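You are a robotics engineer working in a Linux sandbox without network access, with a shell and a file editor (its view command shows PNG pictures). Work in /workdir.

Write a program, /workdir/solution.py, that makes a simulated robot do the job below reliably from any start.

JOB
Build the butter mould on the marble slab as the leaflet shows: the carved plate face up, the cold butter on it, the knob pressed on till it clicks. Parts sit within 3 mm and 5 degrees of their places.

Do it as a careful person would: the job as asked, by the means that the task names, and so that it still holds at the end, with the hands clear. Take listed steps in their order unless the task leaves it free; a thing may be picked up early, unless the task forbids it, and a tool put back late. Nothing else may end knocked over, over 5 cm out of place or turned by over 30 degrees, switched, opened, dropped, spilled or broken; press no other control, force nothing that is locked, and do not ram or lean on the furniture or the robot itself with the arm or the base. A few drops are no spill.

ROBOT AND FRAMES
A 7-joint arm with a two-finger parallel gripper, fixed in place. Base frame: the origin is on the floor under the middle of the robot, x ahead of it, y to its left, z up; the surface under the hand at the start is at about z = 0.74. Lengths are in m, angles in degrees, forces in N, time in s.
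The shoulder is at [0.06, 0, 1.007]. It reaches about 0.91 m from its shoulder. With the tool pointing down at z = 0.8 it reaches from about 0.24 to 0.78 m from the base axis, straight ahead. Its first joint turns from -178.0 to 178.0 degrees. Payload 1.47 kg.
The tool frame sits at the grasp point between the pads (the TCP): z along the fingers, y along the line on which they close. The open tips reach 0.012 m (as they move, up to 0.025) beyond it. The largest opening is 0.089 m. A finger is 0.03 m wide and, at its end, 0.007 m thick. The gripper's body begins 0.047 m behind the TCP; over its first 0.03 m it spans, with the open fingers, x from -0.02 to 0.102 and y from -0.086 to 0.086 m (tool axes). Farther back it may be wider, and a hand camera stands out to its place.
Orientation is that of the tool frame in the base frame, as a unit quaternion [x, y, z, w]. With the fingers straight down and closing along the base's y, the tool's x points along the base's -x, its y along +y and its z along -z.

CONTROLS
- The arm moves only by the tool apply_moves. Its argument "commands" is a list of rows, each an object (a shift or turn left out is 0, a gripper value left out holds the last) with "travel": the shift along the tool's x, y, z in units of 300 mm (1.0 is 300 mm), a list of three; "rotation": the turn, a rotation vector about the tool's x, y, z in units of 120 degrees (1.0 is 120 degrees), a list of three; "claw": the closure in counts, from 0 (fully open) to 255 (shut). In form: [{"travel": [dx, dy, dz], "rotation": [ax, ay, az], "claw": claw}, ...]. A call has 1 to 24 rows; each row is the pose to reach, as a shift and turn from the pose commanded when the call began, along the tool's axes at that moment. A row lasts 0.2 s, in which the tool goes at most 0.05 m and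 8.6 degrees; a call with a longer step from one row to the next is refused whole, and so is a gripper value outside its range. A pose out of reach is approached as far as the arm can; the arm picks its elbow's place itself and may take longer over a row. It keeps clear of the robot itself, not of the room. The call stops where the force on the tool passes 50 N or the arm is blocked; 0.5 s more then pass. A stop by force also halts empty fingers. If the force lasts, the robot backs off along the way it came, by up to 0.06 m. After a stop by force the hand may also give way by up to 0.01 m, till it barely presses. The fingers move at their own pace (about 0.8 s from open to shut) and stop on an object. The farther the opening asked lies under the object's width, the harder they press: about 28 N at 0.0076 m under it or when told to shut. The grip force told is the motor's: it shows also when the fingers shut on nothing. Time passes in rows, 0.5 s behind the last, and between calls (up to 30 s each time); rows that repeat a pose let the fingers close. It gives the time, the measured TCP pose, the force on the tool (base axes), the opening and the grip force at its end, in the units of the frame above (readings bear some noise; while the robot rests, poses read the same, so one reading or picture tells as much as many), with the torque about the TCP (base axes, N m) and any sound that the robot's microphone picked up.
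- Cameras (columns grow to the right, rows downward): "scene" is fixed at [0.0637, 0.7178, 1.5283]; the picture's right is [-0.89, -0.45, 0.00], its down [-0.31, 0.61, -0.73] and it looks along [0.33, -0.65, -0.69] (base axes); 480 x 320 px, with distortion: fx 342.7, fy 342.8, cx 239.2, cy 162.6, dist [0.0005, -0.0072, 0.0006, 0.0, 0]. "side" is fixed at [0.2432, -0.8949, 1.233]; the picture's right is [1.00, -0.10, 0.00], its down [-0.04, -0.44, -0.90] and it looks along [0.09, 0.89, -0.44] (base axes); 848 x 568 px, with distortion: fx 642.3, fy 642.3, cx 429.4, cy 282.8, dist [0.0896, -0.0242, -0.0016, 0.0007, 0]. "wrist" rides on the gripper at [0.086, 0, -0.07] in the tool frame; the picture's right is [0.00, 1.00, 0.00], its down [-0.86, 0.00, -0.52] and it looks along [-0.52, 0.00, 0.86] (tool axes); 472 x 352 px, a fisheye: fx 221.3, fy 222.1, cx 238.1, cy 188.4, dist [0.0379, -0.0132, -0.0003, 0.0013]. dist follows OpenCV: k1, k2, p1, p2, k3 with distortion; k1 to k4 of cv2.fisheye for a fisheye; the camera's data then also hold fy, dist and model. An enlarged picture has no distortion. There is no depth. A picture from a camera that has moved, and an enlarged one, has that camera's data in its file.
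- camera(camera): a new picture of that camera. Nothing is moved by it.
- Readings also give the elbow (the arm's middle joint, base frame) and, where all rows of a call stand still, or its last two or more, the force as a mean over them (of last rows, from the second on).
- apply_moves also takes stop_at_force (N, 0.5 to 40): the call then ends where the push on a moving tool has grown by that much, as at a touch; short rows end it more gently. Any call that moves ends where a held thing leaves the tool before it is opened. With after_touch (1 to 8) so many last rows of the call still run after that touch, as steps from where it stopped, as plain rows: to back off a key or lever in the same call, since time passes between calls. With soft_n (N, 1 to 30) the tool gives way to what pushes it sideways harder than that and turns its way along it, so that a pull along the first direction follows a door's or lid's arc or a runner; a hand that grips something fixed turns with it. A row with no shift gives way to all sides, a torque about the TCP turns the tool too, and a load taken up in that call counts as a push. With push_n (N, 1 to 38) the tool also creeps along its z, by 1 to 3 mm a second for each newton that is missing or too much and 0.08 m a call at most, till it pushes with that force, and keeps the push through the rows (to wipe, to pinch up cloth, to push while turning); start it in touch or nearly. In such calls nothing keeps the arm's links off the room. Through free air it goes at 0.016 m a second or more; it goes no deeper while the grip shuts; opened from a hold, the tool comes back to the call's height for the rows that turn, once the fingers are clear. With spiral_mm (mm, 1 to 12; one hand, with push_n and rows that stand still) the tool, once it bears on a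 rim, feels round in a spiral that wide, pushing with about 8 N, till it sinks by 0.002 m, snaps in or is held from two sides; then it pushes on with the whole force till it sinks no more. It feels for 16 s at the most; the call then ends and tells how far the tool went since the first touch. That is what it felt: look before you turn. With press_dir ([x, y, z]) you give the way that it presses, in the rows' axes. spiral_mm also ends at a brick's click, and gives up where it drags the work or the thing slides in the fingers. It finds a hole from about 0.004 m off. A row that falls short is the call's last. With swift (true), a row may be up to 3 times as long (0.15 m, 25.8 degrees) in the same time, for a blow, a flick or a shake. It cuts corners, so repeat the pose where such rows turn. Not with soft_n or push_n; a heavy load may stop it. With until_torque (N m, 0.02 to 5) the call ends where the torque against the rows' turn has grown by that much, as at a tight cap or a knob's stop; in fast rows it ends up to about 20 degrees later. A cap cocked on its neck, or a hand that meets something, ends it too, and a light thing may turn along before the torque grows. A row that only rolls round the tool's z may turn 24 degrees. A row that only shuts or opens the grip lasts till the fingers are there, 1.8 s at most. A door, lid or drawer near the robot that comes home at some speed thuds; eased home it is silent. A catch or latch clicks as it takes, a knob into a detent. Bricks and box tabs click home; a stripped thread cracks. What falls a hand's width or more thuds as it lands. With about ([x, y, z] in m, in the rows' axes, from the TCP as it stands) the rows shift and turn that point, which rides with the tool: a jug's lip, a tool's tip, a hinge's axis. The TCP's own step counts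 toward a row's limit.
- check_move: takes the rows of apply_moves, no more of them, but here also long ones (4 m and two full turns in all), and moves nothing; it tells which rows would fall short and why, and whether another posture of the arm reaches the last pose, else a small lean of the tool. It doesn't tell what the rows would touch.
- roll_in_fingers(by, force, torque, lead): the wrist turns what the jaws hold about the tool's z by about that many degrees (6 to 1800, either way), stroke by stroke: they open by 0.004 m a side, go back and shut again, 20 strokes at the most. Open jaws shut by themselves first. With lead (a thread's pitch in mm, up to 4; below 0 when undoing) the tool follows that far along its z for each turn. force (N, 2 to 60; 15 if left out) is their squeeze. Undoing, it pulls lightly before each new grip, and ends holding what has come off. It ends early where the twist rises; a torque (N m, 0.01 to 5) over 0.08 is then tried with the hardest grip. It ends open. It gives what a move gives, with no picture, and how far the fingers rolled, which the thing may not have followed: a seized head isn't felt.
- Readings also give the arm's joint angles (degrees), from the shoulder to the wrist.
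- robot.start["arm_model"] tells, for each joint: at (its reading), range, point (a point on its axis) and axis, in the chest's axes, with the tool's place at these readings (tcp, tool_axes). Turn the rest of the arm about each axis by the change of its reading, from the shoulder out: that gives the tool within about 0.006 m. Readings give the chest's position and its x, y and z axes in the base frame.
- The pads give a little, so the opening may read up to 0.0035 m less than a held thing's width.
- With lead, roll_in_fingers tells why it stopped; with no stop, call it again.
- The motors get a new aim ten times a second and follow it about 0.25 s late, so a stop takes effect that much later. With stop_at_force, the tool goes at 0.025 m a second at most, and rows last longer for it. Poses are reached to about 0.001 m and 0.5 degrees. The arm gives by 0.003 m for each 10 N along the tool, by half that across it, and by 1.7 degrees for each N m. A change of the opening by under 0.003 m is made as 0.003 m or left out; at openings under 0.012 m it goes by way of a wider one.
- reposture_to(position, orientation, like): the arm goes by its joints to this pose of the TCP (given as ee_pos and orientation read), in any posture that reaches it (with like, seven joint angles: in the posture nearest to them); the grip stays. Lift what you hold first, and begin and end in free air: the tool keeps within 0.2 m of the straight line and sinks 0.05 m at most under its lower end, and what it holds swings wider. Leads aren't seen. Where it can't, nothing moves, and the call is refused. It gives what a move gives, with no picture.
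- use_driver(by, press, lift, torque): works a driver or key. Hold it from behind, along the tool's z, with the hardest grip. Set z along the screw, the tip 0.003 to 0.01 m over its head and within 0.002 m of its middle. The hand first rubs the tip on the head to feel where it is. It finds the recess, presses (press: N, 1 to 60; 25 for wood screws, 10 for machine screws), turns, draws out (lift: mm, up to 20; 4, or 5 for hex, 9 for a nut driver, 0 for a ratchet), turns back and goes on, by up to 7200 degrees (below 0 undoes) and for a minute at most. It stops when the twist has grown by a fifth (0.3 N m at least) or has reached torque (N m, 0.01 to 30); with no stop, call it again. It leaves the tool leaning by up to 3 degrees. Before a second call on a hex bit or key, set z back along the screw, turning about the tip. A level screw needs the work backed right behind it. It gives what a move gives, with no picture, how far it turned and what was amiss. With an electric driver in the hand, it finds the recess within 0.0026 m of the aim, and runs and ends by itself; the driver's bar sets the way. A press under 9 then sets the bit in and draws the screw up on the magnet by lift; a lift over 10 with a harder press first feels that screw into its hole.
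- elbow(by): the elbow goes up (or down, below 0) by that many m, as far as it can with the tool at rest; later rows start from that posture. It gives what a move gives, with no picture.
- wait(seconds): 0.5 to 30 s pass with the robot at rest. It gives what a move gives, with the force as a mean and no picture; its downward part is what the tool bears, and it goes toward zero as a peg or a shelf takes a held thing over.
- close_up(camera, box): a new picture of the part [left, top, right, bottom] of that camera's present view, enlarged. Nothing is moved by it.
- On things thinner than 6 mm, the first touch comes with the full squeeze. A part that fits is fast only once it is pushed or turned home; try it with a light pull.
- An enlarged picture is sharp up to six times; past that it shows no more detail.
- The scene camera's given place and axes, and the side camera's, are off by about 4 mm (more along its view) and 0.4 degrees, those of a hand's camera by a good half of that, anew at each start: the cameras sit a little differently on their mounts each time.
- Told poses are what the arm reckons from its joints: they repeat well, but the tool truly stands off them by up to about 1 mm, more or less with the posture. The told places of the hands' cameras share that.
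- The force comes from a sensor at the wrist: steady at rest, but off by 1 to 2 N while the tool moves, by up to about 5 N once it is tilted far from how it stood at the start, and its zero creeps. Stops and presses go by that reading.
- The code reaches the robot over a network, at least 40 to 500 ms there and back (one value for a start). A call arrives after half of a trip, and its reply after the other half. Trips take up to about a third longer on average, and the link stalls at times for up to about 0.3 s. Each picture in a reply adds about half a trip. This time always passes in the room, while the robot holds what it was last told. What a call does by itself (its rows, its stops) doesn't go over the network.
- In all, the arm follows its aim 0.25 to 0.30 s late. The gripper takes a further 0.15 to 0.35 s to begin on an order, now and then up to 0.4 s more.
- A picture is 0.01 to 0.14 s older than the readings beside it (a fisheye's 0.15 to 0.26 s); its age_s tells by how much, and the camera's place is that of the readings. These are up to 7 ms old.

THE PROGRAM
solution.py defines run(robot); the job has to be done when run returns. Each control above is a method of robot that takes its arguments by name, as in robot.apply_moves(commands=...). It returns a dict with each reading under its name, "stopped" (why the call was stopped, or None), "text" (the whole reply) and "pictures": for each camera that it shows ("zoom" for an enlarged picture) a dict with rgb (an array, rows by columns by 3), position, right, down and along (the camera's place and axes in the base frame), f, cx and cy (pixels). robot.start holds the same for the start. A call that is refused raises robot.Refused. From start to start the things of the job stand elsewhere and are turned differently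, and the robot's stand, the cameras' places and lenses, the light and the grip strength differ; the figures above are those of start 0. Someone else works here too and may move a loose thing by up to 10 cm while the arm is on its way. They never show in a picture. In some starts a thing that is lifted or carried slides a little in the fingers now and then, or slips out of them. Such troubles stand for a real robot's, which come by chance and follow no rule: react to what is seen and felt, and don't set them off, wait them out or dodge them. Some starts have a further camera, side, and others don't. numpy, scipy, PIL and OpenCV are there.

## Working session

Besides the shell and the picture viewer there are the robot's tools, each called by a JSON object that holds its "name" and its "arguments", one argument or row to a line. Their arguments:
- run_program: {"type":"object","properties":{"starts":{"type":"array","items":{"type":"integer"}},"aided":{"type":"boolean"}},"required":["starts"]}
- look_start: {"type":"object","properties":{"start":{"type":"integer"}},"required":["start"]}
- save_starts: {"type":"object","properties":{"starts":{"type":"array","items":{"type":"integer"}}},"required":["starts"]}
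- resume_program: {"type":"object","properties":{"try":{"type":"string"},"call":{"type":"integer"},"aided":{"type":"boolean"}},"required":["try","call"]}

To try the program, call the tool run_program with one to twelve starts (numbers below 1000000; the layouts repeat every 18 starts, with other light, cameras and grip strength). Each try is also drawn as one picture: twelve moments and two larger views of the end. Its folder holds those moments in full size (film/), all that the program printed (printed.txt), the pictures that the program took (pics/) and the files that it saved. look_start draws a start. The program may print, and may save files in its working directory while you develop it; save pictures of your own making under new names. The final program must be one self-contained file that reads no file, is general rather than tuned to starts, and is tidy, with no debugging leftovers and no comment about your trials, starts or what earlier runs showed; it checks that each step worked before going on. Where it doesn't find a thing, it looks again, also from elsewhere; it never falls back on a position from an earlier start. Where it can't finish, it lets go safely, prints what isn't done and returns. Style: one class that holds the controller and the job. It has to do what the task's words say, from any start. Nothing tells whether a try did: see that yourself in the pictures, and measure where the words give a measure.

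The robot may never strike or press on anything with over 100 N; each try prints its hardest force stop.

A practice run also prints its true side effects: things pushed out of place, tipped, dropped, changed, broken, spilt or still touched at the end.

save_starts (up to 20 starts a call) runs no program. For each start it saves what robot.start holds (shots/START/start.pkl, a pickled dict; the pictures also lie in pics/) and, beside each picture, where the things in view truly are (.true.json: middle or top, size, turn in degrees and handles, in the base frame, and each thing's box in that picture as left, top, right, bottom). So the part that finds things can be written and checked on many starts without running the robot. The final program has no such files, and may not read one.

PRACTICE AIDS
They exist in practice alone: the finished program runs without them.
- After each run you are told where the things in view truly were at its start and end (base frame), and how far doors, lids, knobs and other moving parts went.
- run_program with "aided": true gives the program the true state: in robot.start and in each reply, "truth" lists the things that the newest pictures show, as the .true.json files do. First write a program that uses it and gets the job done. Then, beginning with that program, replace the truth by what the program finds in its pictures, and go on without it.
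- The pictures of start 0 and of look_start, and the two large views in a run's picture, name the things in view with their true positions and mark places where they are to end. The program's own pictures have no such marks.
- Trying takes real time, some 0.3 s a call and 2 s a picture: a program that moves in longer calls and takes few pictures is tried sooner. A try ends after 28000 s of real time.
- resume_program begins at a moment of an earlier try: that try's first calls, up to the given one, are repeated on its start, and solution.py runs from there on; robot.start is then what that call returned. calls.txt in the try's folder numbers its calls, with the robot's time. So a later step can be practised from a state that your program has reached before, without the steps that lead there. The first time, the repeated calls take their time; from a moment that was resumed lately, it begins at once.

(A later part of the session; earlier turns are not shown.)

```bash
cd /workdir && wc -l src/*.py && cat src/a_head.py src/b_geom.py
```

```text
   108 src/a_head.py
   249 src/b_geom.py
   364 src/c_vision.py
   302 src/d_arm.py
   222 src/e_plan.py
   225 src/f_find.py
   365 src/g_job.py
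    66 src/z_dev.py
  1901 total
"""Builds the butter mould on the marble slab in the order of the leaflet.

All things are found in the pictures of the hand camera by fitting edge models to them.
A pose is a 4 x 4 matrix. A thing's frame has its origin in the middle of its underside,
z up, x along its length and y across it, the way in which the fingers close on it.
"""
import contextlib
import itertools
from types import SimpleNamespace

import cv2
import numpy as np
from scipy.spatial.transform import Rotation

MM = 0.001
DEG = np.pi / 180
TABLE_Z = 0.74
SURVEY_Z = 1.15
WALL_DISTANCE = 0.78  # beyond this, what is not counter may be wall
FARTHEST = 0.95  # things are sought up to this far from the shoulder's axis

# Length, width and height of each thing's body, in mm.
SIZE = {"slab": (260, 160, 24), "side": (182, 18, 66), "end": (60, 14, 66),
        "staple": (88, 14, 25), "plate": (102, 50, 12), "butter": (99, 47, 42),
        "block": (102, 50, 24), "knob": (34, 34, 34), "rest": (100, 48, 22),
        "tile": (130, 80, 6), "leaflet": (420, 193, 265)}
LOOSE = {"side": 2, "butter": 1, "block": 1, "end": 2, "plate": 1, "rest": 1, "tile": 1,
         "staple": 2, "knob": 1}
PROPPED = ("butter", "staple")  # these may lie on the tile or the rest
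ORDER = ("plate", "butter", "side", "side", "end", "end", "staple", "staple", "block", "knob")
# Colour of each top face against the counter's: log red/green, log green/blue, log green.
COLOUR = {"slab": (0.19, -0.15, 0.4), "side": (0.35, 0.13, 0.2), "end": (0.39, 0.17, 0.13),
          "staple": (0.43, 0.45, -0.05), "plate": (0.55, 0.2, -0.65), "butter": (0.22, 0.22, 0.5),
          "block": (0.4, 0.2, 0.08), "knob": (0.53, 0.25, -0.5), "rest": (0.58, 0.27, -0.5),
          "tile": (-0.17, -0.39, -0.15), "leaflet": (0.19, -0.12, 0.45)}
GLARE = (0.17, 0.0, 0.65)

# The mould's measures, in mm.
PIN_X, PIN_Y, PIN_HEIGHT = 78.0, 35.0, 18.0
HOLE_X, HOLE_RADIUS = 78.2, 3.7
GROOVE_X, GROOVE_WIDTH, GROOVE_DEPTH = 59.2, 15.4, 5.1
STAPLE_LEG = 16.0
STUD_HEIGHT = 9.0
LEAFLET_RUN = 150.0

# For each part, in mm: the height of the fingertips over its underside, how far off its middle it
# may be taken, the heights over its seat at which it enters and below which it may be let go, and
# how far beside its place it may be left.
TIPS = {"plate": 2, "butter": 20, "side": 47, "end": 47, "staple": 12, "block": 13.5, "knob": 5}
OFF_MIDDLE = {"plate": 28, "butter": 16, "side": 30, "end": 7, "staple": 20, "block": 24, "knob": 0}
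ENTRY = {"plate": 0, "butter": 0, "side": 18, "end": 66, "staple": 16, "block": 12, "knob": 9}
RELEASE = {"plate": 1.5, "butter": 1.5, "side": 10.5, "end": 10.5, "staple": 7, "block": 2, "knob": 3}
LEEWAY = {"plate": 0.8, "butter": 1.6, "side": 2.0, "end": 2.2, "staple": 2.2, "block": 2.4, "knob": 2.4}
# The parts that a part fits into.
MATES = {"end": ("side",), "staple": ("side",), "block": ("side", "end"), "knob": ("block",)}
# The own axes about which half a turn leaves a part's shape the same.
SYMMETRY = {"side": (1,), "end": (0, 1, 2), "butter": (0, 1, 2), "plate": (0, 1, 2), "block": (2,), "staple": (2,)}
# The turns (degrees) that lay an upright part on each of its faces.
FACES = ((0, 0, 0), (0, 90, 0), (0, -90, 0), (90, 0, 0), (-90, 0, 0), (180, 0, 0))

FULL_OPENING = 0.0889
WIDEST = 0.07  # of what the fingers are put round
MOST_SLANT = 62 * DEG  # of the fingers against the plumb line
# How far under a part's width the fingers are asked to close, in mm.
LIGHT_GRIP, TURNING_GRIP, FIRM_GRIP, BUTTER_GRIP = 3.5, 6.0, 9.0, 4.2
PRESS_DEPTHS = (21, 24, 27, 30, 33, 36)  # mm, asked of the arm for one row
TALLEST = 0.07  # of the things that stand loose on the counter
PART_ROOM, HAND_ROOM = 0.027, 0.014  # kept free under a carried part and under the hand
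CELL, CELLS = 0.004, 640  # the map of heights, centred on the base

STEPS = 12  # samples to each side of an edge
MOUNT_SPREAD = (3 * MM,) * 3 + (0.3 * DEG,) * 3
MIN_RATING, SURE_RATING = 0.3, 0.6
SEARCH_REACH, SEARCH_HEIGHT = 0.16, 0.15  # of the room in which a lost part is sought at a time

# Headings of the hand for views from all sides, and for views from between those.
ALL_ROUND, BETWEEN = (135, 45, -45, -135), (165, 90, 0, -90)
UP, ALONG = np.array([0.0, 0.0, 1.0]), np.array([1.0, 0.0, 0.0])


class ButterMould:
    """The controller and the job."""

    def __init__(self, robot):
        self.robot = robot
        self.models = {kind: self.build_model(kind) for kind in SIZE}
        self.hand_skins = {}
        self.random = np.random.default_rng(0)
        self.trials = np.vstack([np.zeros(6), self.random.uniform(-1, 1, (1500, 6))])
        self.counter_colour = np.array([105, 122, 98], np.float32)
        self.mount_fix = np.eye(4)
        self.reply = self.tool = self.opening = None
        self.held = None  # a part with its pose in the tool frame
        self.clicked = False  # whether the knob was heard to take
        self.read(robot.start)
        self.aim = self.tool
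        self.chest = np.array(robot.start["chest position"])
        self.shoulder = self.chest + robot.start["arm_model"]["point"][0]
        self.lens = robot.start["pictures"]["wrist"]
        self.mount = np.linalg.inv(self.tool) @ self.make_view(self.lens).told
        self.counter = None  # its outline
        self.mould = None  # the slab with the built parts
        self.built = []  # parts with their seats in the slab's frame
        self.things = []  # everything else on the counter
        self.missing = []  # things that are not where they were last known to be
        self.target = self.tool  # where the hand last set out for
        self.failures = []  # the targets of the steps that failed since a part was last built in

    # ------------------------------------------------------------------ poses

    @staticmethod
    def pose(shift=(0, 0, 0), turn=(0, 0, 0)):
        """A pose from a shift (m) and a rotation vector (rad)."""
        pose = np.eye(4)
        pose[:3, :3] = cv2.Rodrigues(np.array(turn, float))[0]
        pose[:3, 3] = shift
        return pose

    @staticmethod
    def between(start, end):
        """The shift and rotation vector from one pose to another, in the axes of the first."""
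        step = np.linalg.inv(start) @ end
        return np.r_[step[:3, 3], Rotation.from_matrix(step[:3, :3]).as_rotvec()]

    @staticmethod
    def apply(pose, points):
        return np.asarray(points) @ pose[:3, :3].T + pose[:3, 3]

    @staticmethod
    def unit(vectors):
        return vectors / (np.linalg.norm(vectors, axis=-1, keepdims=True) + 1e-12)

    @staticmethod
    def yaw(pose):
        return np.arctan2(-pose[0, 1], pose[1, 1])

    @staticmethod
    def lean(pose):
        return np.arccos(np.clip(pose[2, 2], -1, 1))

    @staticmethod
    def wrapped(angle):
        return (angle + np.pi) % (2 * np.pi) - np.pi

    @staticmethod
    def raised(pose, height):
        pose = pose.copy()
        pose[2, 3] += height
        return pose

    @staticmethod
    def thing(kind, pose):
        return SimpleNamespace(kind=kind, pose=pose)

    def hand_pose(self, position, yaw, tilt=0.0):
        """Fingers down, the camera's side towards yaw, the tips swung that way by tilt."""
        return (self.pose(position, (0, 0, yaw)) @ self.pose(turn=(np.pi, 0, 0))
                @ self.pose(turn=(0, tilt, 0)))

    # ------------------------------------------------------------------ models
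    # An edge sample is a row: the point on the axis of the edge's rounding, the tangent, the
    # normals of its two faces, the rounding's radius, and its weights as outline and as crease.

    def edge(self, start, end, first, second, radius=0.0, crease=1.0, spacing=4.0):
        start, end, first, second = (np.array(v, float) for v in (start, end, first, second))
        length = np.linalg.norm(end - start)
        count = max(2, int(round(length / spacing)))
        margin = min(radius + 0.5, 0.25 * length)
        tangent = (end - start) / length
        along = margin + (np.arange(count) + 0.5) / count * (length - 2 * margin)
        inset = radius * (first + second) / (1 + first @ second)
        return [[*(start + s * tangent - inset), *tangent, *first, *second, radius, 1.0, crease]
                for s in along]

    def prism(self, outline, bottom, top, radius, crease=1.0, spacing=4.0):
        """The edges of an upright prism with an anticlockwise outline."""
        rows = []
        for before, start, end in zip(np.roll(outline, 1, 0), outline, np.roll(outline, -1, 0)):
            incoming, outgoing = self.unit(start - before), self.unit(end - start)
            outward = (outgoing[1], -outgoing[0], 0)
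            rows += self.edge((*start, top), (*end, top), outward, (0, 0, 1), radius, crease, spacing)
            rows += self.edge((*start, bottom), (*end, bottom), outward, (0, 0, -1), radius,
                              crease, 2 * spacing)
            if incoming[0] * outgoing[1] - incoming[1] * outgoing[0] > 0:
                rows += self.edge((*start, bottom), (*start, top), (incoming[1], -incoming[0], 0),
                                  outward, radius, 0.5 * crease, 1.5 * spacing)
        return rows

    def ring(self, centre, ring_radius, first, second, radius=0.0, crease=1.0, count=12):
        """A level circular edge; its faces' normals are given as slopes in degrees."""
        rows = []
        for angle in (np.arange(count) + 0.5) * 2 * np.pi / count:
            out = np.array([np.cos(angle), np.sin(angle), 0])
            normals = [out * np.cos(s * DEG) + (0, 0, np.sin(s * DEG)) for s in (first, second)]
            rows.append([*(centre + ring_radius * out), -out[1], out[0], 0, *normals[0],
                         *normals[1], radius, 1.0, crease])
        return rows

    def shaft(self, x, y, bottom, top, radius, count=5):
        """The outline of an upright cylinder."""
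        return [[x, y, z, 0, 0, 1, a, 0, 0, 0, b, 0, radius, 1.0, 0.0]
                for a, b in itertools.product((-1, 1), repeat=2)
                for z in bottom + (np.arange(count) + 0.5) / count * (top - bottom)]

    def pin(self, x, y, bottom, height, radius):
        shoulder = bottom + height - 2.0
        return (self.shaft(x, y, bottom, shoulder, radius, int(height / 2))
                + self.ring((x, y, bottom), radius, -90, 0)
                + self.ring((x, y, shoulder), radius, 0, 37, crease=0.0)
                + self.ring((x, y, bottom + height), radius - 1.5, 37, 90, crease=0.0))

    def build_model(self, kind, squash=0.0):
        """Edge samples, and boxes (lowest and highest corner): those that fill the thing, its bulk
        that holds it, and the core over which the pads can close."""
        length, width, height = size = np.subtract(SIZE[kind], squash)
        x, y = length / 2, width / 2
        outline = np.array([(-x, -y), (x, -y), (x, y), (-x, y)])
        boxes = [((-x, -y, 0), (x, y, height))]
        bulk = list(boxes)
        if kind == "side":
            near, far = GROOVE_X - GROOVE_WIDTH / 2, GROOVE_X + GROOVE_WIDTH / 2
            floor = GROOVE_DEPTH - y
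            notches = [point for a, b in ((-far, -near), (near, far))
                       for point in ((a, -y), (a, floor), (b, floor), (b, -y))]
            rows = self.prism(np.vstack([outline[:1], notches, outline[1:]]), 0, height, 0.0)
            for hole in (-HOLE_X, HOLE_X):
                rows += self.ring((hole, 0, height), HOLE_RADIUS, 90, 90)
            boxes = [((-x, floor, 0), (x, y, height))]
            boxes += [((a, -y, 0), (b, y, height)) for a, b in ((-x, -far), (-near, near), (far, x))]
        elif kind == "slab":
            rows = self.prism(outline, 0, height, 2.5, 0.2, 10.0)
            for a, b in itertools.product((-PIN_X, PIN_X), (-PIN_Y, PIN_Y)):
                rows += self.pin(a, b, height, PIN_HEIGHT, 3.0)
                bulk.append(((a - 3, b - 3, 0), (a + 3, b + 3, height + PIN_HEIGHT)))
        elif kind == "staple":
            rows = self.prism(outline, STAPLE_LEG, height, 1.5, 0.3, 2.5)
            boxes, bulk = [((-x, -y, STAPLE_LEG), (x, y, height))], [((-x, -y, STAPLE_LEG), (x, y, height))]
            for leg in (-PIN_Y, PIN_Y):
                rows += self.shaft(leg, 0, 2, STAPLE_LEG, 3.0)
                boxes.append(((leg - 2, -2, 0), (leg + 2, 2, STAPLE_LEG)))
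                bulk.append(((leg - 3, -3, 0), (leg + 3, 3, STAPLE_LEG)))
        elif kind == "knob":
            rows = (self.ring((0, 0, 28), 11, 0, 90, 6.0, 0.0, 36)
                    + self.ring((0, 0, 23), 12, -90, 0, 5.0, 0.0, 36)
                    + self.shaft(0, 0, 23, 28, 17.0, 3) + self.shaft(0, 0, 0, 11, 11.0)
                    + self.ring((0, 0, 0), 11, -90, 0, count=16))
            boxes = [((-7, -7, 0), (7, 7, 33)), ((-14, -8, 19), (14, 8, 32)),
                     ((-8, -14, 19), (8, 14, 32))]
        elif kind == "leaflet":
            corners = np.array([(-x, -y, 5), (x, -y, 5), (x, LEAFLET_RUN - y, height),
                                (-x, LEAFLET_RUN - y, height)])
            face = self.unit(np.array([0, 5 - height, LEAFLET_RUN]))
            rows = [row for a, b in zip(corners, np.roll(corners, -1, 0))
                    for row in self.edge(a, b, face, face, spacing=12.0)]
            boxes = [((-x, LEAFLET_RUN * k / 16 - y, 0), (x, y, height * k / 16)) for k in range(1, 16)]
            bulk = [((-x - 5, LEAFLET_RUN * (k - 1.5) / 16 - y, 0), (x + 5, y, 5 + height * k / 16))
                    for k in range(1, 17)]
        else:
            radius, crease = {"butter": (3.0, 0.3), "rest": (2.0, 0.3)}.get(kind, (0.4, 1.0))
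            rows = self.prism(outline, 0, height, radius, crease, 3.0)
            if kind == "block":
                rows += self.pin(0, 0, height, STUD_HEIGHT, 3.5)
                bulk.append(((-3.5, -3.5, 0), (3.5, 3.5, height + STUD_HEIGHT)))
        rows = np.array(rows, float)
        core = ((-6, -6, 19), (6, 6, 31)) if kind == "knob" else bulk[0]
        return SimpleNamespace(
            points=rows[:, :3] * MM, tangents=rows[:, 3:6], first=rows[:, 6:9], second=rows[:, 9:12],
            radii=rows[:, 12] * MM, outline=rows[:, 13], crease=rows[:, 14],
            boxes=np.array(boxes, float) * MM, bulk=np.array(bulk, float) * MM,
            core=np.array(core, float) * MM, size=size * MM)

    def build_mould(self):
        """One model of the slab with the parts on it, in the slab's frame."""
        members = [(self.models["slab"], np.eye(4))]
        members += [(self.models[part.kind], part.seat) for part in self.built]
        mould = SimpleNamespace(size=self.models["slab"].size, core=self.models["slab"].core)
        mould.points = np.vstack([self.apply(seat, model.points) for model, seat in members])
        for name in ("tangents", "first", "second"):
            setattr(mould, name, np.vstack([getattr(model, name) @ seat[:3, :3].T for model, seat in members]))
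        for name in ("radii", "outline", "crease"):
            setattr(mould, name, np.concatenate([getattr(model, name) for model, _ in members]))
        for name in ("boxes", "bulk"):
            setattr(mould, name, np.vstack([np.sort(self.apply(seat, getattr(model, name)), axis=1)
                                            for model, seat in members]))
        self.models["mould"] = mould

    @staticmethod
    def tip_depth(opening):
        """How far the fingertips reach beyond the TCP; the fingers swing on 55 mm links."""
        return np.sqrt(0.055 ** 2 - (opening / 2 - 0.009) ** 2) - 0.0298

    def hand_boxes(self, opening):
        """Boxes in the tool frame that hold the fingers and the gripper's body."""
        tip, half = self.tip_depth(opening) / MM, opening / 2 / MM
        finger = [((-15.5, half, tip - 14), (15.5, half + 8, tip)),
                  ((-16, half, tip - 30), (16, half + 11, tip - 14)),
                  ((-16, half, tip - 42), (16, half + 18, tip - 30)),
                  ((-17, half, tip - 56), (17, half + 33, tip - 42)),
                  ((-20, min(half, 10), -100), (20, max(half + 42, 62), tip - 56))]
        mirrored = [((a[0], -b[1], a[2]), (b[0], -a[1], b[2])) for a, b in finger]
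        return np.array(finger + mirrored + [((-38, -55, -150), (38, 55, -47))]) * MM

    @staticmethod
    def skin(boxes, spacing):
        """Points on the faces of boxes."""
        points = []
        for low, high in boxes:
            axes = [np.linspace(a, b, 2 + int((b - a) / spacing)) for a, b in zip(low, high)]
            grid = np.stack(np.meshgrid(*axes), axis=-1).reshape(-1, 3)
            points.append(grid[(np.isclose(grid, low) | np.isclose(grid, high)).any(1)])
        return np.vstack(points)

    def corners(self, thing):
        """The corners of the boxes of a thing's bulk, in the base frame."""
        return self.apply(thing.pose, [list(itertools.product(*box.T)) for box in self.models[thing.kind].bulk])

    def middle(self, thing):
        return self.apply(thing.pose, self.models[thing.kind].size * UP / 2)

    def turned(self, thing, turn):
        """The pose of a thing after a turn about its own axes through its core."""
        pivot = self.models[thing.kind].core.mean(0)
        return thing.pose @ self.pose(pivot, turn) @ self.pose(-pivot)

    def laid(self, kind, face, place, yaw):
        """The pose of a part that lies on the counter on one of its faces."""
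        part = self.thing(kind, self.pose(turn=yaw * UP) @ self.pose(turn=np.multiply(face, DEG)))
        part.pose[:3, 3] = *(place - self.middle(part))[:2], TABLE_Z - self.corners(part)[..., 2].min()
        return part.pose

    def hand_points(self, opening):
        """Points in the tool frame on the fingers, and points on the rest of the hand."""
        key = round(opening / MM)
        if key not in self.hand_skins:
            boxes = self.hand_boxes(key * MM)
            body = np.array([((-20, -50, -77), (104, 50, -47)), ((-42, -62, -150), (108, 62, -77)),
                             ((-60, -60, -320), (60, 60, -150))]) * MM
            self.hand_skins[key] = (self.skin(boxes[[0, 1, 2, 3, 5, 6, 7, 8]], 6 * MM),
                                    np.vstack([self.skin([*boxes[[4, 9]], body[0]], 13 * MM),
                                               self.skin(body[1:], 23 * MM)]))
        return self.hand_skins[key]

    def gap(self, points, things):
        """The least distance from points in the base frame to things; below 0 inside one."""
        least = 0.1
        for thing in things:
            boxes = self.models[thing.kind].bulk
            local = self.apply(np.linalg.inv(thing.pose), points)
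            local = local[((local > boxes[:, 0].min(0) - least) & (local < boxes[:, 1].max(0) + least)).all(1)]
            if len(local):
                beyond = np.maximum(boxes[:, 0] - local[:, None], local[:, None] - boxes[:, 1])
                distance = np.linalg.norm(np.maximum(beyond, 0), axis=-1) + np.minimum(beyond.max(-1), 0)
                least = min(least, distance.min())
                if least <= 0:
                    break
        return least
```

```bash
cd /workdir && cat src/c_vision.py
```

```text
    # ------------------------------------------------------------------ pictures

    def make_view(self, picture):
        """A picture with its camera, the hand as it stood, and colours against the counter's."""
        rgb = picture["rgb"].astype(np.float32)
        sample = rgb[::3, ::3].reshape(-1, 3)
        green = sample[(sample[:, 1] > 1.05 * sample[:, 0]) & (sample[:, 1] > 1.06 * sample[:, 2])
                       & (sample[:, 1] > 40)]
        if len(green) > 0.15 * len(sample) and "dist" in picture:
            self.counter_colour = np.median(green, axis=0)
        told = np.eye(4)
        axes = np.array([picture[name] for name in ("right", "down", "along")]).T
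        told[:3, :3] = Rotation.from_matrix(axes).as_matrix()
        told[:3, 3] = picture["position"]
        red, green, blue = cv2.split(np.log((rgb + 4) / (self.counter_colour + 4)).astype(np.float32))
        colours = cv2.merge([red - green, green - blue, green])
        red, green, blue = cv2.split(np.log(rgb / self.counter_colour + 0.5).astype(np.float32))
        features = cv2.merge([2.5 * (red - green), 1.5 * (green - blue), (red + green + blue) / 3])
        return SimpleNamespace(picture=picture, told=told, tool=self.tool, opening=self.opening,
                               colours=colours, features=features)

    def camera_pose(self, view):
        return view.told @ self.mount_fix

    @staticmethod
    def pixels(lens, points):
        """Pixels of points that are given in the camera's frame."""
        off_axis = np.hypot(points[..., 0], points[..., 1]) + 1e-12
        angle = np.arctan2(off_axis, points[..., 2])
        if lens.get("model") == "fisheye":
            radius = angle * np.polyval([*lens["dist"][::-1], 1], angle ** 2)
        else:
            radius = np.tan(np.minimum(angle, 1.5))
        scale = radius / off_axis
        return np.stack([lens["cx"] + lens["f"] * scale * points[..., 0],
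                         lens["cy"] + lens.get("fy", lens["f"]) * scale * points[..., 1]], axis=-1)

    def project(self, view, points):
        """Pixels of points in the base frame, and which of them lie in the picture."""
        local = self.apply(np.linalg.inv(self.camera_pose(view)), points)
        pixels = self.pixels(view.picture, local)
        rows, columns = view.features.shape[:2]
        inside = ((self.unit(local)[..., 2] > 0.5) & (pixels > 2).all(-1)
                  & (pixels < (columns - 3, rows - 3)).all(-1))
        return pixels.astype(np.float32), inside

    def hidden(self, points, eye, pose, boxes, grow):
        """Which points lie behind the boxes of a thing, seen from the eye."""
        inverse = np.linalg.inv(pose)
        eye = self.apply(inverse, eye)
        rays = (self.apply(inverse, points) - eye)[:, None] + 1e-12
        low, high = (boxes[:, 0] - grow - eye) / rays, (boxes[:, 1] + grow - eye) / rays
        enter, leave = np.minimum(low, high).max(-1), np.maximum(low, high).min(-1)
        return ((enter < leave) & (leave > 0) & (enter < 0.995)).any(-1)

    def in_sight(self, view, points, others):
        """Which points neither the hand nor the other things cover."""
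        eye = self.camera_pose(view)[:3, 3]
        seen = ~self.hidden(points, eye, view.tool, self.hand_boxes(view.opening), 1.5 * MM)
        for other in others:
            seen &= ~self.hidden(points, eye, other.pose, self.models[other.kind].boxes, 0.0)
        return seen

    # ------------------------------------------------------------------ fitting

    def edge_profiles(self, kind, pose, view, others, reach):
        """The edge strength across each visible edge sample, within reach (m) of it.

        Also gives how a shift and turn of the thing, and of the camera on its mount,
        move each sample across its edge, and the size of a pixel there.
        """
        model, camera = self.models[kind], self.camera_pose(view)
        to_eye = self.unit(self.apply(np.linalg.inv(pose), camera[:3, 3]) - model.points)
        facing = np.stack([(model.first * to_eye).sum(1), (model.second * to_eye).sum(1)])
        both = facing.min(0) > 0
        middle = self.unit(model.first + model.second)
        grazing = self.unit(np.cross(model.tangents, to_eye))
        grazing *= np.sign((grazing * middle).sum(1))[:, None]
        local = model.points + model.radii[:, None] * np.where(both[:, None], middle, grazing)
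        weights = np.where(both, model.crease, model.outline) * (facing.max(0) > 0)
        weights *= np.abs((model.tangents * to_eye).sum(1)) < 0.985
        points = self.apply(pose, local)
        keep = np.flatnonzero((weights > 0) & self.project(view, points)[1])
        keep = keep[self.in_sight(view, points[keep], others)
                    & ~self.hidden(points[keep], camera[:3, 3], pose, model.boxes, -1.0 * MM)]
        if len(keep) == 0:
            return None
        local, relative = local[keep], np.linalg.inv(camera) @ pose
        seen = self.apply(relative, local)
        pixels = self.pixels(view.picture, seen)
        slope = np.stack([self.pixels(view.picture, seen + 1e-5 * axis) - pixels
                          for axis in np.eye(3)], axis=-1) / 1e-5
        along = self.unit(np.einsum("nij,nj->ni", slope, model.tangents[keep] @ relative[:3, :3].T))
        across = along[:, ::-1] * (1, -1)
        normal = np.einsum("ni,nij->nj", across, slope)
        pixel = 1 / np.linalg.norm(normal, axis=1)
        normal = self.unit(normal)
        own = normal @ relative[:3, :3]
        jacobian = np.hstack([own, np.cross(local - model.core.mean(0), own), -normal, -np.cross(seen, normal)])

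        offsets = np.arange(-STEPS - 1, STEPS + 2) * reach / STEPS
        blur = max(0.6, 0.8 * reach / STEPS / np.median(pixel))
        image = cv2.GaussianBlur(view.features, (0, 0), blur)
        line = pixels[:, None] + across[:, None] * (offsets / pixel[:, None])[..., None]
        profile = sum(cv2.remap(image, (line + tap * along[:, None]).astype(np.float32), None,
                                cv2.INTER_CUBIC, borderMode=cv2.BORDER_REPLICATE)
                      for tap in (-1.5, 0, 1.5)) / 3
        gradient = np.linalg.norm(profile[:, 2:] - profile[:, :-2], axis=-1)
        contrast = gradient * (pixel * np.hypot(blur, 0.8) * 1.25 * STEPS / reach)[:, None]
        return contrast, jacobian, weights[keep], pixel

    def gather(self, kind, pose, views, others, reach):
        found = [self.edge_profiles(kind, pose, view, others, reach) for view in views]
        found = [f for f in found if f is not None]
        return [np.concatenate(column) for column in zip(*found)] if found else None

    @staticmethod
    def nearest_edges(contrast, reach, width):
        """The offset (m) and strength of the best edge of each profile, nearer ones preferred."""
        left, centre, right = contrast[:, :-2], contrast[:, 1:-1], contrast[:, 2:]
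        steps = np.arange(-STEPS + 1, STEPS)
        strength = np.where((centre >= left) & (centre > right), centre / (centre + 0.15), 0)
        best = (strength * np.exp(-0.5 * (steps * reach / STEPS / width[:, None]) ** 2)).argmax(1)
        rows = np.arange(len(best))
        left, centre, right = left[rows, best], centre[rows, best], right[rows, best]
        fraction = np.clip(0.5 * (right - left) / (2 * centre - left - right + 1e-9), -0.5, 0.5)
        return (steps[best] + fraction) * reach / STEPS, strength[rows, best]

    def fit(self, kind, guess, views, spread, others=(), reach=5 * MM, fit_mount=False):
        """The pose near a guess that best explains the edges in the views.

        spread tells how far the guess's core may be off, along and about its axes (mm and degrees).
        The result's support is the share of the visible edges that the pictures show, and its
        merit their number, less those that are not shown.
        """
        def moved(pose, step):
            return pose @ core @ self.pose(step[:3], step[3:6]) @ np.linalg.inv(core)

        spread, core = np.array(spread) * np.repeat([MM, DEG], 3), self.pose(self.models[kind].core.mean(0))
        lever = self.models[kind].size[[2, 0, 0]] / 2
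        limit = np.minimum(2 * spread, np.r_[[reach] * 3, 0.8 * reach / lever])
        pose, result = guess, SimpleNamespace(kind=kind, pose=guess, support=0.0, merit=0.0, samples=0)
        found = self.gather(kind, pose, views, others, 1.5 * reach)
        if found is None:
            return result
        contrast, jacobian, weights, pixel = found
        some = np.arange(0, len(weights), 1 + len(weights) // 500)
        merit = weights[some, None] * contrast[some] / (contrast[some] + 0.15)
        step = np.zeros(6)
        for scale in (1.0, 0.4, 0.15):
            trials = step + self.trials * limit * scale
            columns = np.rint(trials @ jacobian[some, :6].T * STEPS / (1.5 * reach)).astype(int)
            score = merit[np.arange(len(some)), np.clip(columns + STEPS, 0, 2 * STEPS)].mean(1)
            step = trials[(score - 0.004 * ((trials / spread) ** 2).sum(1)).argmax()]
        pose = moved(pose, step)

        grain = max(np.median(pixel), 0.15 * MM)
        for window in (max(0.3 * reach, 2 * grain), max(0.15 * reach, 1.5 * grain),
                       1.5 * grain, 1.5 * grain):
            found = self.gather(kind, pose, views, others, 3 * window)
            if found is None:
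                return result
            contrast, jacobian, weights, pixel = found
            width = window * np.maximum(pixel, 0.15 * MM) / grain
            offsets, strength = self.nearest_edges(contrast, 3 * window, width)
            free = 12 if fit_mount else 6
            prior = np.r_[spread, MOUNT_SPREAD][:free] ** -2.0
            away = np.r_[self.between(guess @ core, pose @ core), self.between(np.eye(4), self.mount_fix)][:free]
            jacobian, step = jacobian[:, :free], np.zeros(free)
            for _ in range(4):
                misses = (offsets - jacobian @ step) / (0.6 * width)
                trust = weights * strength ** 2 / (1 + misses ** 2) ** 2 / (2 * pixel + 0.3 * MM) ** 2
                step = np.linalg.solve(jacobian.T * trust @ jacobian + np.diag(prior),
                                       jacobian.T @ (trust * offsets) - prior * away)
            pose = moved(pose, step)
            if fit_mount:
                self.mount_fix = self.mount_fix @ self.pose(step[6:9], step[9:])
        misses = (offsets - jacobian @ step) / (0.6 * pixel + 0.35 * MM)
        shown = np.clip((strength - 0.2) / 0.3, 0, 1) * np.exp(-0.5 * misses ** 2)
        result.pose, result.samples = pose, len(weights)
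        result.support = float(weights @ shown / (weights.sum() + 5))
        result.merit = float(weights @ (shown - 0.4))
        return result

    def best_fit(self, kind, guesses, views, spread, others=(), reach=5 * MM):
        """The best of the fits near several guesses, refined; the first guess is the likeliest."""
        fits = [self.fit(kind, guess, views, spread, others, reach) for guess in guesses]
        best = max(fits, key=lambda fit: fit.support + 0.03 * (fit is fits[0]))
        return self.fit(kind, best.pose, views, spread, others, 2 * MM)

    # ------------------------------------------------------------------ finding things

    @staticmethod
    def likeness(colours, kind):
        """How well colours suit a thing's top face, from 0 to 1. Brass may glare, butter may cover the tile."""
        def near(colour, tolerance):
            return np.exp(-0.5 * (((colours - colour) / tolerance) ** 2).sum(-1))
        if kind == "staple":
            return np.maximum(near(COLOUR[kind], (0.12, 0.25, 0.5)), near(GLARE, (0.08, 0.25, 0.2)))
        suits = near(COLOUR[kind], (0.11, 0.14, 0.33))
        return np.maximum(suits, 0.6 * near(COLOUR["butter"], (0.11, 0.2, 0.5))) if kind == "tile" else suits

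    def evidence(self, views, grid, judge):
        """The mean over the views of a judgement of the colour at each point of a grid."""
        total, seen = np.zeros(grid.shape[:2]), np.zeros(grid.shape[:2])
        coarse = grid[::4, ::4]
        for view in views:
            pixels, inside = self.project(view, grid)
            free = self.in_sight(view, coarse.reshape(-1, 3), ()).reshape(coarse.shape[:2])
            inside &= np.kron(free, np.ones((4, 4), bool))[:grid.shape[0], :grid.shape[1]]
            total += inside * judge(cv2.remap(view.colours, pixels, None, cv2.INTER_LINEAR))
            seen += inside
        return (total / (seen + 0.2)).astype(np.float32)

    @staticmethod
    def grid(low, high, cell, height):
        xs, ys = np.arange(low[0], high[0], cell), np.arange(low[1], high[1], cell)
        return np.stack([*np.meshgrid(xs, ys), np.full((len(ys), len(xs)), TABLE_Z + height)], -1)

    def find_counter(self, views):
        """The outline of the counter's green top, as far as the views show it."""
        grid = self.grid((-1.1, -1.1), (1.1, 1.1), 0.01, 0.0)
        green = self.evidence(views, grid, lambda c: (np.abs(c) < (0.09, 0.14, 0.7)).all(-1)) > 0.45
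        _, labels, stats, _ = cv2.connectedComponentsWithStats(
            cv2.morphologyEx(green.astype(np.uint8), cv2.MORPH_OPEN, np.ones((3, 3), np.uint8)))
        if len(stats) < 2:
            raise RuntimeError("the counter is not in view")
        points = grid[labels == 1 + stats[1:, cv2.CC_STAT_AREA].argmax()][:, :2]
        return cv2.convexHull(points.astype(np.float32))[:, 0]

    def on_counter(self, points, margin=0.0):
        sides = self.unit(np.roll(self.counter, -1, 0) - self.counter)
        inward = sides[:, ::-1] * (-1, 1)
        return (points[..., :2] @ inward.T - (self.counter * inward).sum(1)).min(-1) > margin

    def candidates(self, kind, views, low, high, count, known):
        """Poses between two corners on the counter where the views show a fitting top face."""
        length, width, height = self.models[kind].size
        cell = 4 * MM if length > 0.2 else 2 * MM
        if kind == "leaflet":
            width, height = 0.03, 0.02
        grid = self.grid(low, high, cell, height)
        evidence = self.evidence(views, grid, lambda colours: self.likeness(colours, kind))
        free = self.on_counter(grid)
        for other in known:
            if other.kind != "tile" and (kind, other.kind) != ("tile", "butter"):
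                local = np.abs(self.apply(np.linalg.inv(other.pose), grid))
                free &= (local[..., :2] > self.models[other.kind].size[:2] / 2).any(-1)
        evidence *= free & (np.linalg.norm(grid[..., :2] - self.shoulder[:2], axis=-1) < FARTHEST)

        border = 4 * cell
        half = int((np.hypot(length, width) / 2 + 2 * border) / cell)
        across, up = np.meshgrid(*[np.arange(-half, half + 1) * cell] * 2)
        yaws = np.arange(0, 360 if kind == "leaflet" else 180, 4 if length > 0.15 else 6) * DEG
        scores = []
        for yaw in yaws[:1] if kind == "knob" else yaws:
            x, y = across * np.cos(yaw) + up * np.sin(yaw), up * np.cos(yaw) - across * np.sin(yaw)
            outside = np.maximum(np.abs(x) - length / 2, np.abs(y) - width / 2)
            if kind == "knob":
                outside = np.hypot(x, y) - length / 2
            face, rim = outside < 0, (outside > 0) & (outside < border)
            if kind == "leaflet":
                rim &= y < width / 2
            ends = rim & (np.abs(x) > length / 2) & (np.abs(y) < width / 2)
            kernel = face / face.sum() - 0.6 * rim / rim.sum() - 0.3 * ends / max(ends.sum(), 1)
            scores.append(cv2.filter2D(evidence, -1, kernel.astype(np.float32),
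                                       borderType=cv2.BORDER_CONSTANT))
        best, best_yaw = np.max(scores, axis=0), yaws[np.argmax(scores, axis=0)]
        poses = []
        while len(poses) < count and best.max() > 0.08:
            row, column = np.unravel_index(best.argmax(), best.shape)
            pose = self.pose((*grid[row, column, :2], TABLE_Z), (0, 0, best_yaw[row, column]))
            local = self.apply(np.linalg.inv(pose), grid)
            best[(np.abs(local[..., 0]) < length / 2 + cell) & (np.abs(local[..., 1]) < width / 2 + 3 * cell)] = 0
            if kind == "leaflet":
                pose = pose @ self.pose((0, (self.models[kind].size[1] - width) / 2, 0))
            poses.append(pose)
        return poses

    def face_colours(self, thing, views, others):
        """The colours at spots on a thing's top face: views by spots by channels."""
        size = self.models[thing.kind].size
        spots = np.array([(x, y, 1) for x in np.linspace(-0.33, 0.33, 15)
                          for y in np.linspace(-0.22, 0.22, 7)]) * size
        if thing.kind == "leaflet":
            spots = np.array([(x, -0.5 + z * LEAFLET_RUN * MM / size[1], z + 0.02) for x in np.linspace(-0.48, 0.48, 15)
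                              for z in np.linspace(0.02, 0.1, 7)]) * size
        spots, colours = self.apply(thing.pose, spots), []
        for view in views:
            pixels, inside = self.project(view, spots)
            inside &= self.in_sight(view, spots, others)
            if inside.mean() > 0.5:
                seen = cv2.remap(view.colours, pixels[None], None, cv2.INTER_LINEAR)[0]
                colours.append(np.where(inside[:, None], seen, np.nan))
        return np.array(colours).reshape(-1, len(spots), 3)

    @staticmethod
    def carved(colours):
        return np.nanmean(np.abs(np.diff(colours[..., 2].reshape(-1, 15, 7), axis=1))) > 0.08

    def rate(self, thing, views, others):
        """How surely a fitted thing is there, by its edges, its colour and the plate's carving."""
        colours = self.face_colours(thing, views, others)
        if len(colours) == 0:
            return 0.0
        suits = np.percentile(np.nanmean(self.likeness(colours, thing.kind), axis=1), 70)
        rating = thing.support * min(1.0, suits / 0.45)
        if thing.kind in ("plate", "rest"):
            rating *= 1.0 if self.carved(colours) == (thing.kind == "plate") else 0.4
        return rating

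    def spread(self, thing):
        """How far a loose thing's pose may be off: little in height, and in lean where it lies flat."""
        upward = thing.pose[2, :3] ** 2
        turns = 0.3 + 7.7 * upward if upward.max() > np.cos(1.5 * DEG) ** 2 else 6 + 2 * upward
        return np.r_[10 - 9.5 * upward, turns[:2], 0.1 if thing.kind == "knob" else turns[2]]

    def fit_upright(self, kind, guess, views, others=(), reach=5 * MM):
        """Fits and rates a thing that stands on the counter, or partly on another thing."""
        spread, guesses = self.spread(self.thing(kind, guess)), [guess]
        spread[2:5] = (4, 6, 6) if kind in PROPPED else (1.5, 0.3, 0.3)
        if kind == "side":
            guesses.append(guess @ self.pose(turn=np.pi * UP))
        elif kind == "tile":
            corner = (SIZE[kind][0] - SIZE[kind][1]) / 2 * MM
            guesses += [guess @ self.pose((x, y, 0), 90 * DEG * UP) for x, y in itertools.product((-corner, corner), repeat=2)]
        thing = max((self.fit(kind, g, views, spread, others, reach) for g in guesses), key=lambda fit: fit.support)
        thing.rating = self.rate(thing, views, others)
        return thing

    def overlap(self, thing, other):
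        """Whether two things would take up the same room."""
        shares = np.array(list(itertools.product((0.15, 0.33, 0.5, 0.67, 0.85), (0.3, 0.5, 0.7), (0.5, 0.8))))
        for a, b in ((thing, other), (other, thing)):
            if a.kind != "leaflet":
                low, high = self.models[a.kind].bulk[0]
                local = self.apply(np.linalg.inv(b.pose) @ a.pose, low + shares * (high - low))
                boxes = self.models[b.kind].boxes
                if ((local[:, None] > boxes[:, 0]) & (local[:, None] < boxes[:, 1])).all(-1).any():
                    return True
        return False

    def detect(self, wanted, views, low, high, known=()):
        """The best-rated things of the wanted kinds and numbers between two corners."""
        def choose(least):
            chosen = []
            for thing in sorted(fits, key=lambda f: -f.rating):
                if (thing.rating > least
                        and sum(c.kind == thing.kind for c in chosen) < wanted[thing.kind]
                        and not any(self.overlap(thing, other) for other in [*chosen, *known])):
                    chosen.append(thing)
            return chosen

        fits = []
        for kind, count in wanted.items():
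            sure = [*known, *choose(SURE_RATING if kind != "staple" else MIN_RATING)]
            reach = 12 * MM if kind == "leaflet" else 5 * MM
            for guess in self.candidates(kind, views, low, high, count + 2, sure):
                apart = [other for other in sure if other.kind != "tile"]
                thing = self.fit_upright(kind, guess, views, apart, reach)
                fits.append(self.fit_upright(kind, thing.pose, views, apart, 0.6 * reach))
        self.all_fits = fits  #DBG
        return choose(MIN_RATING)
```

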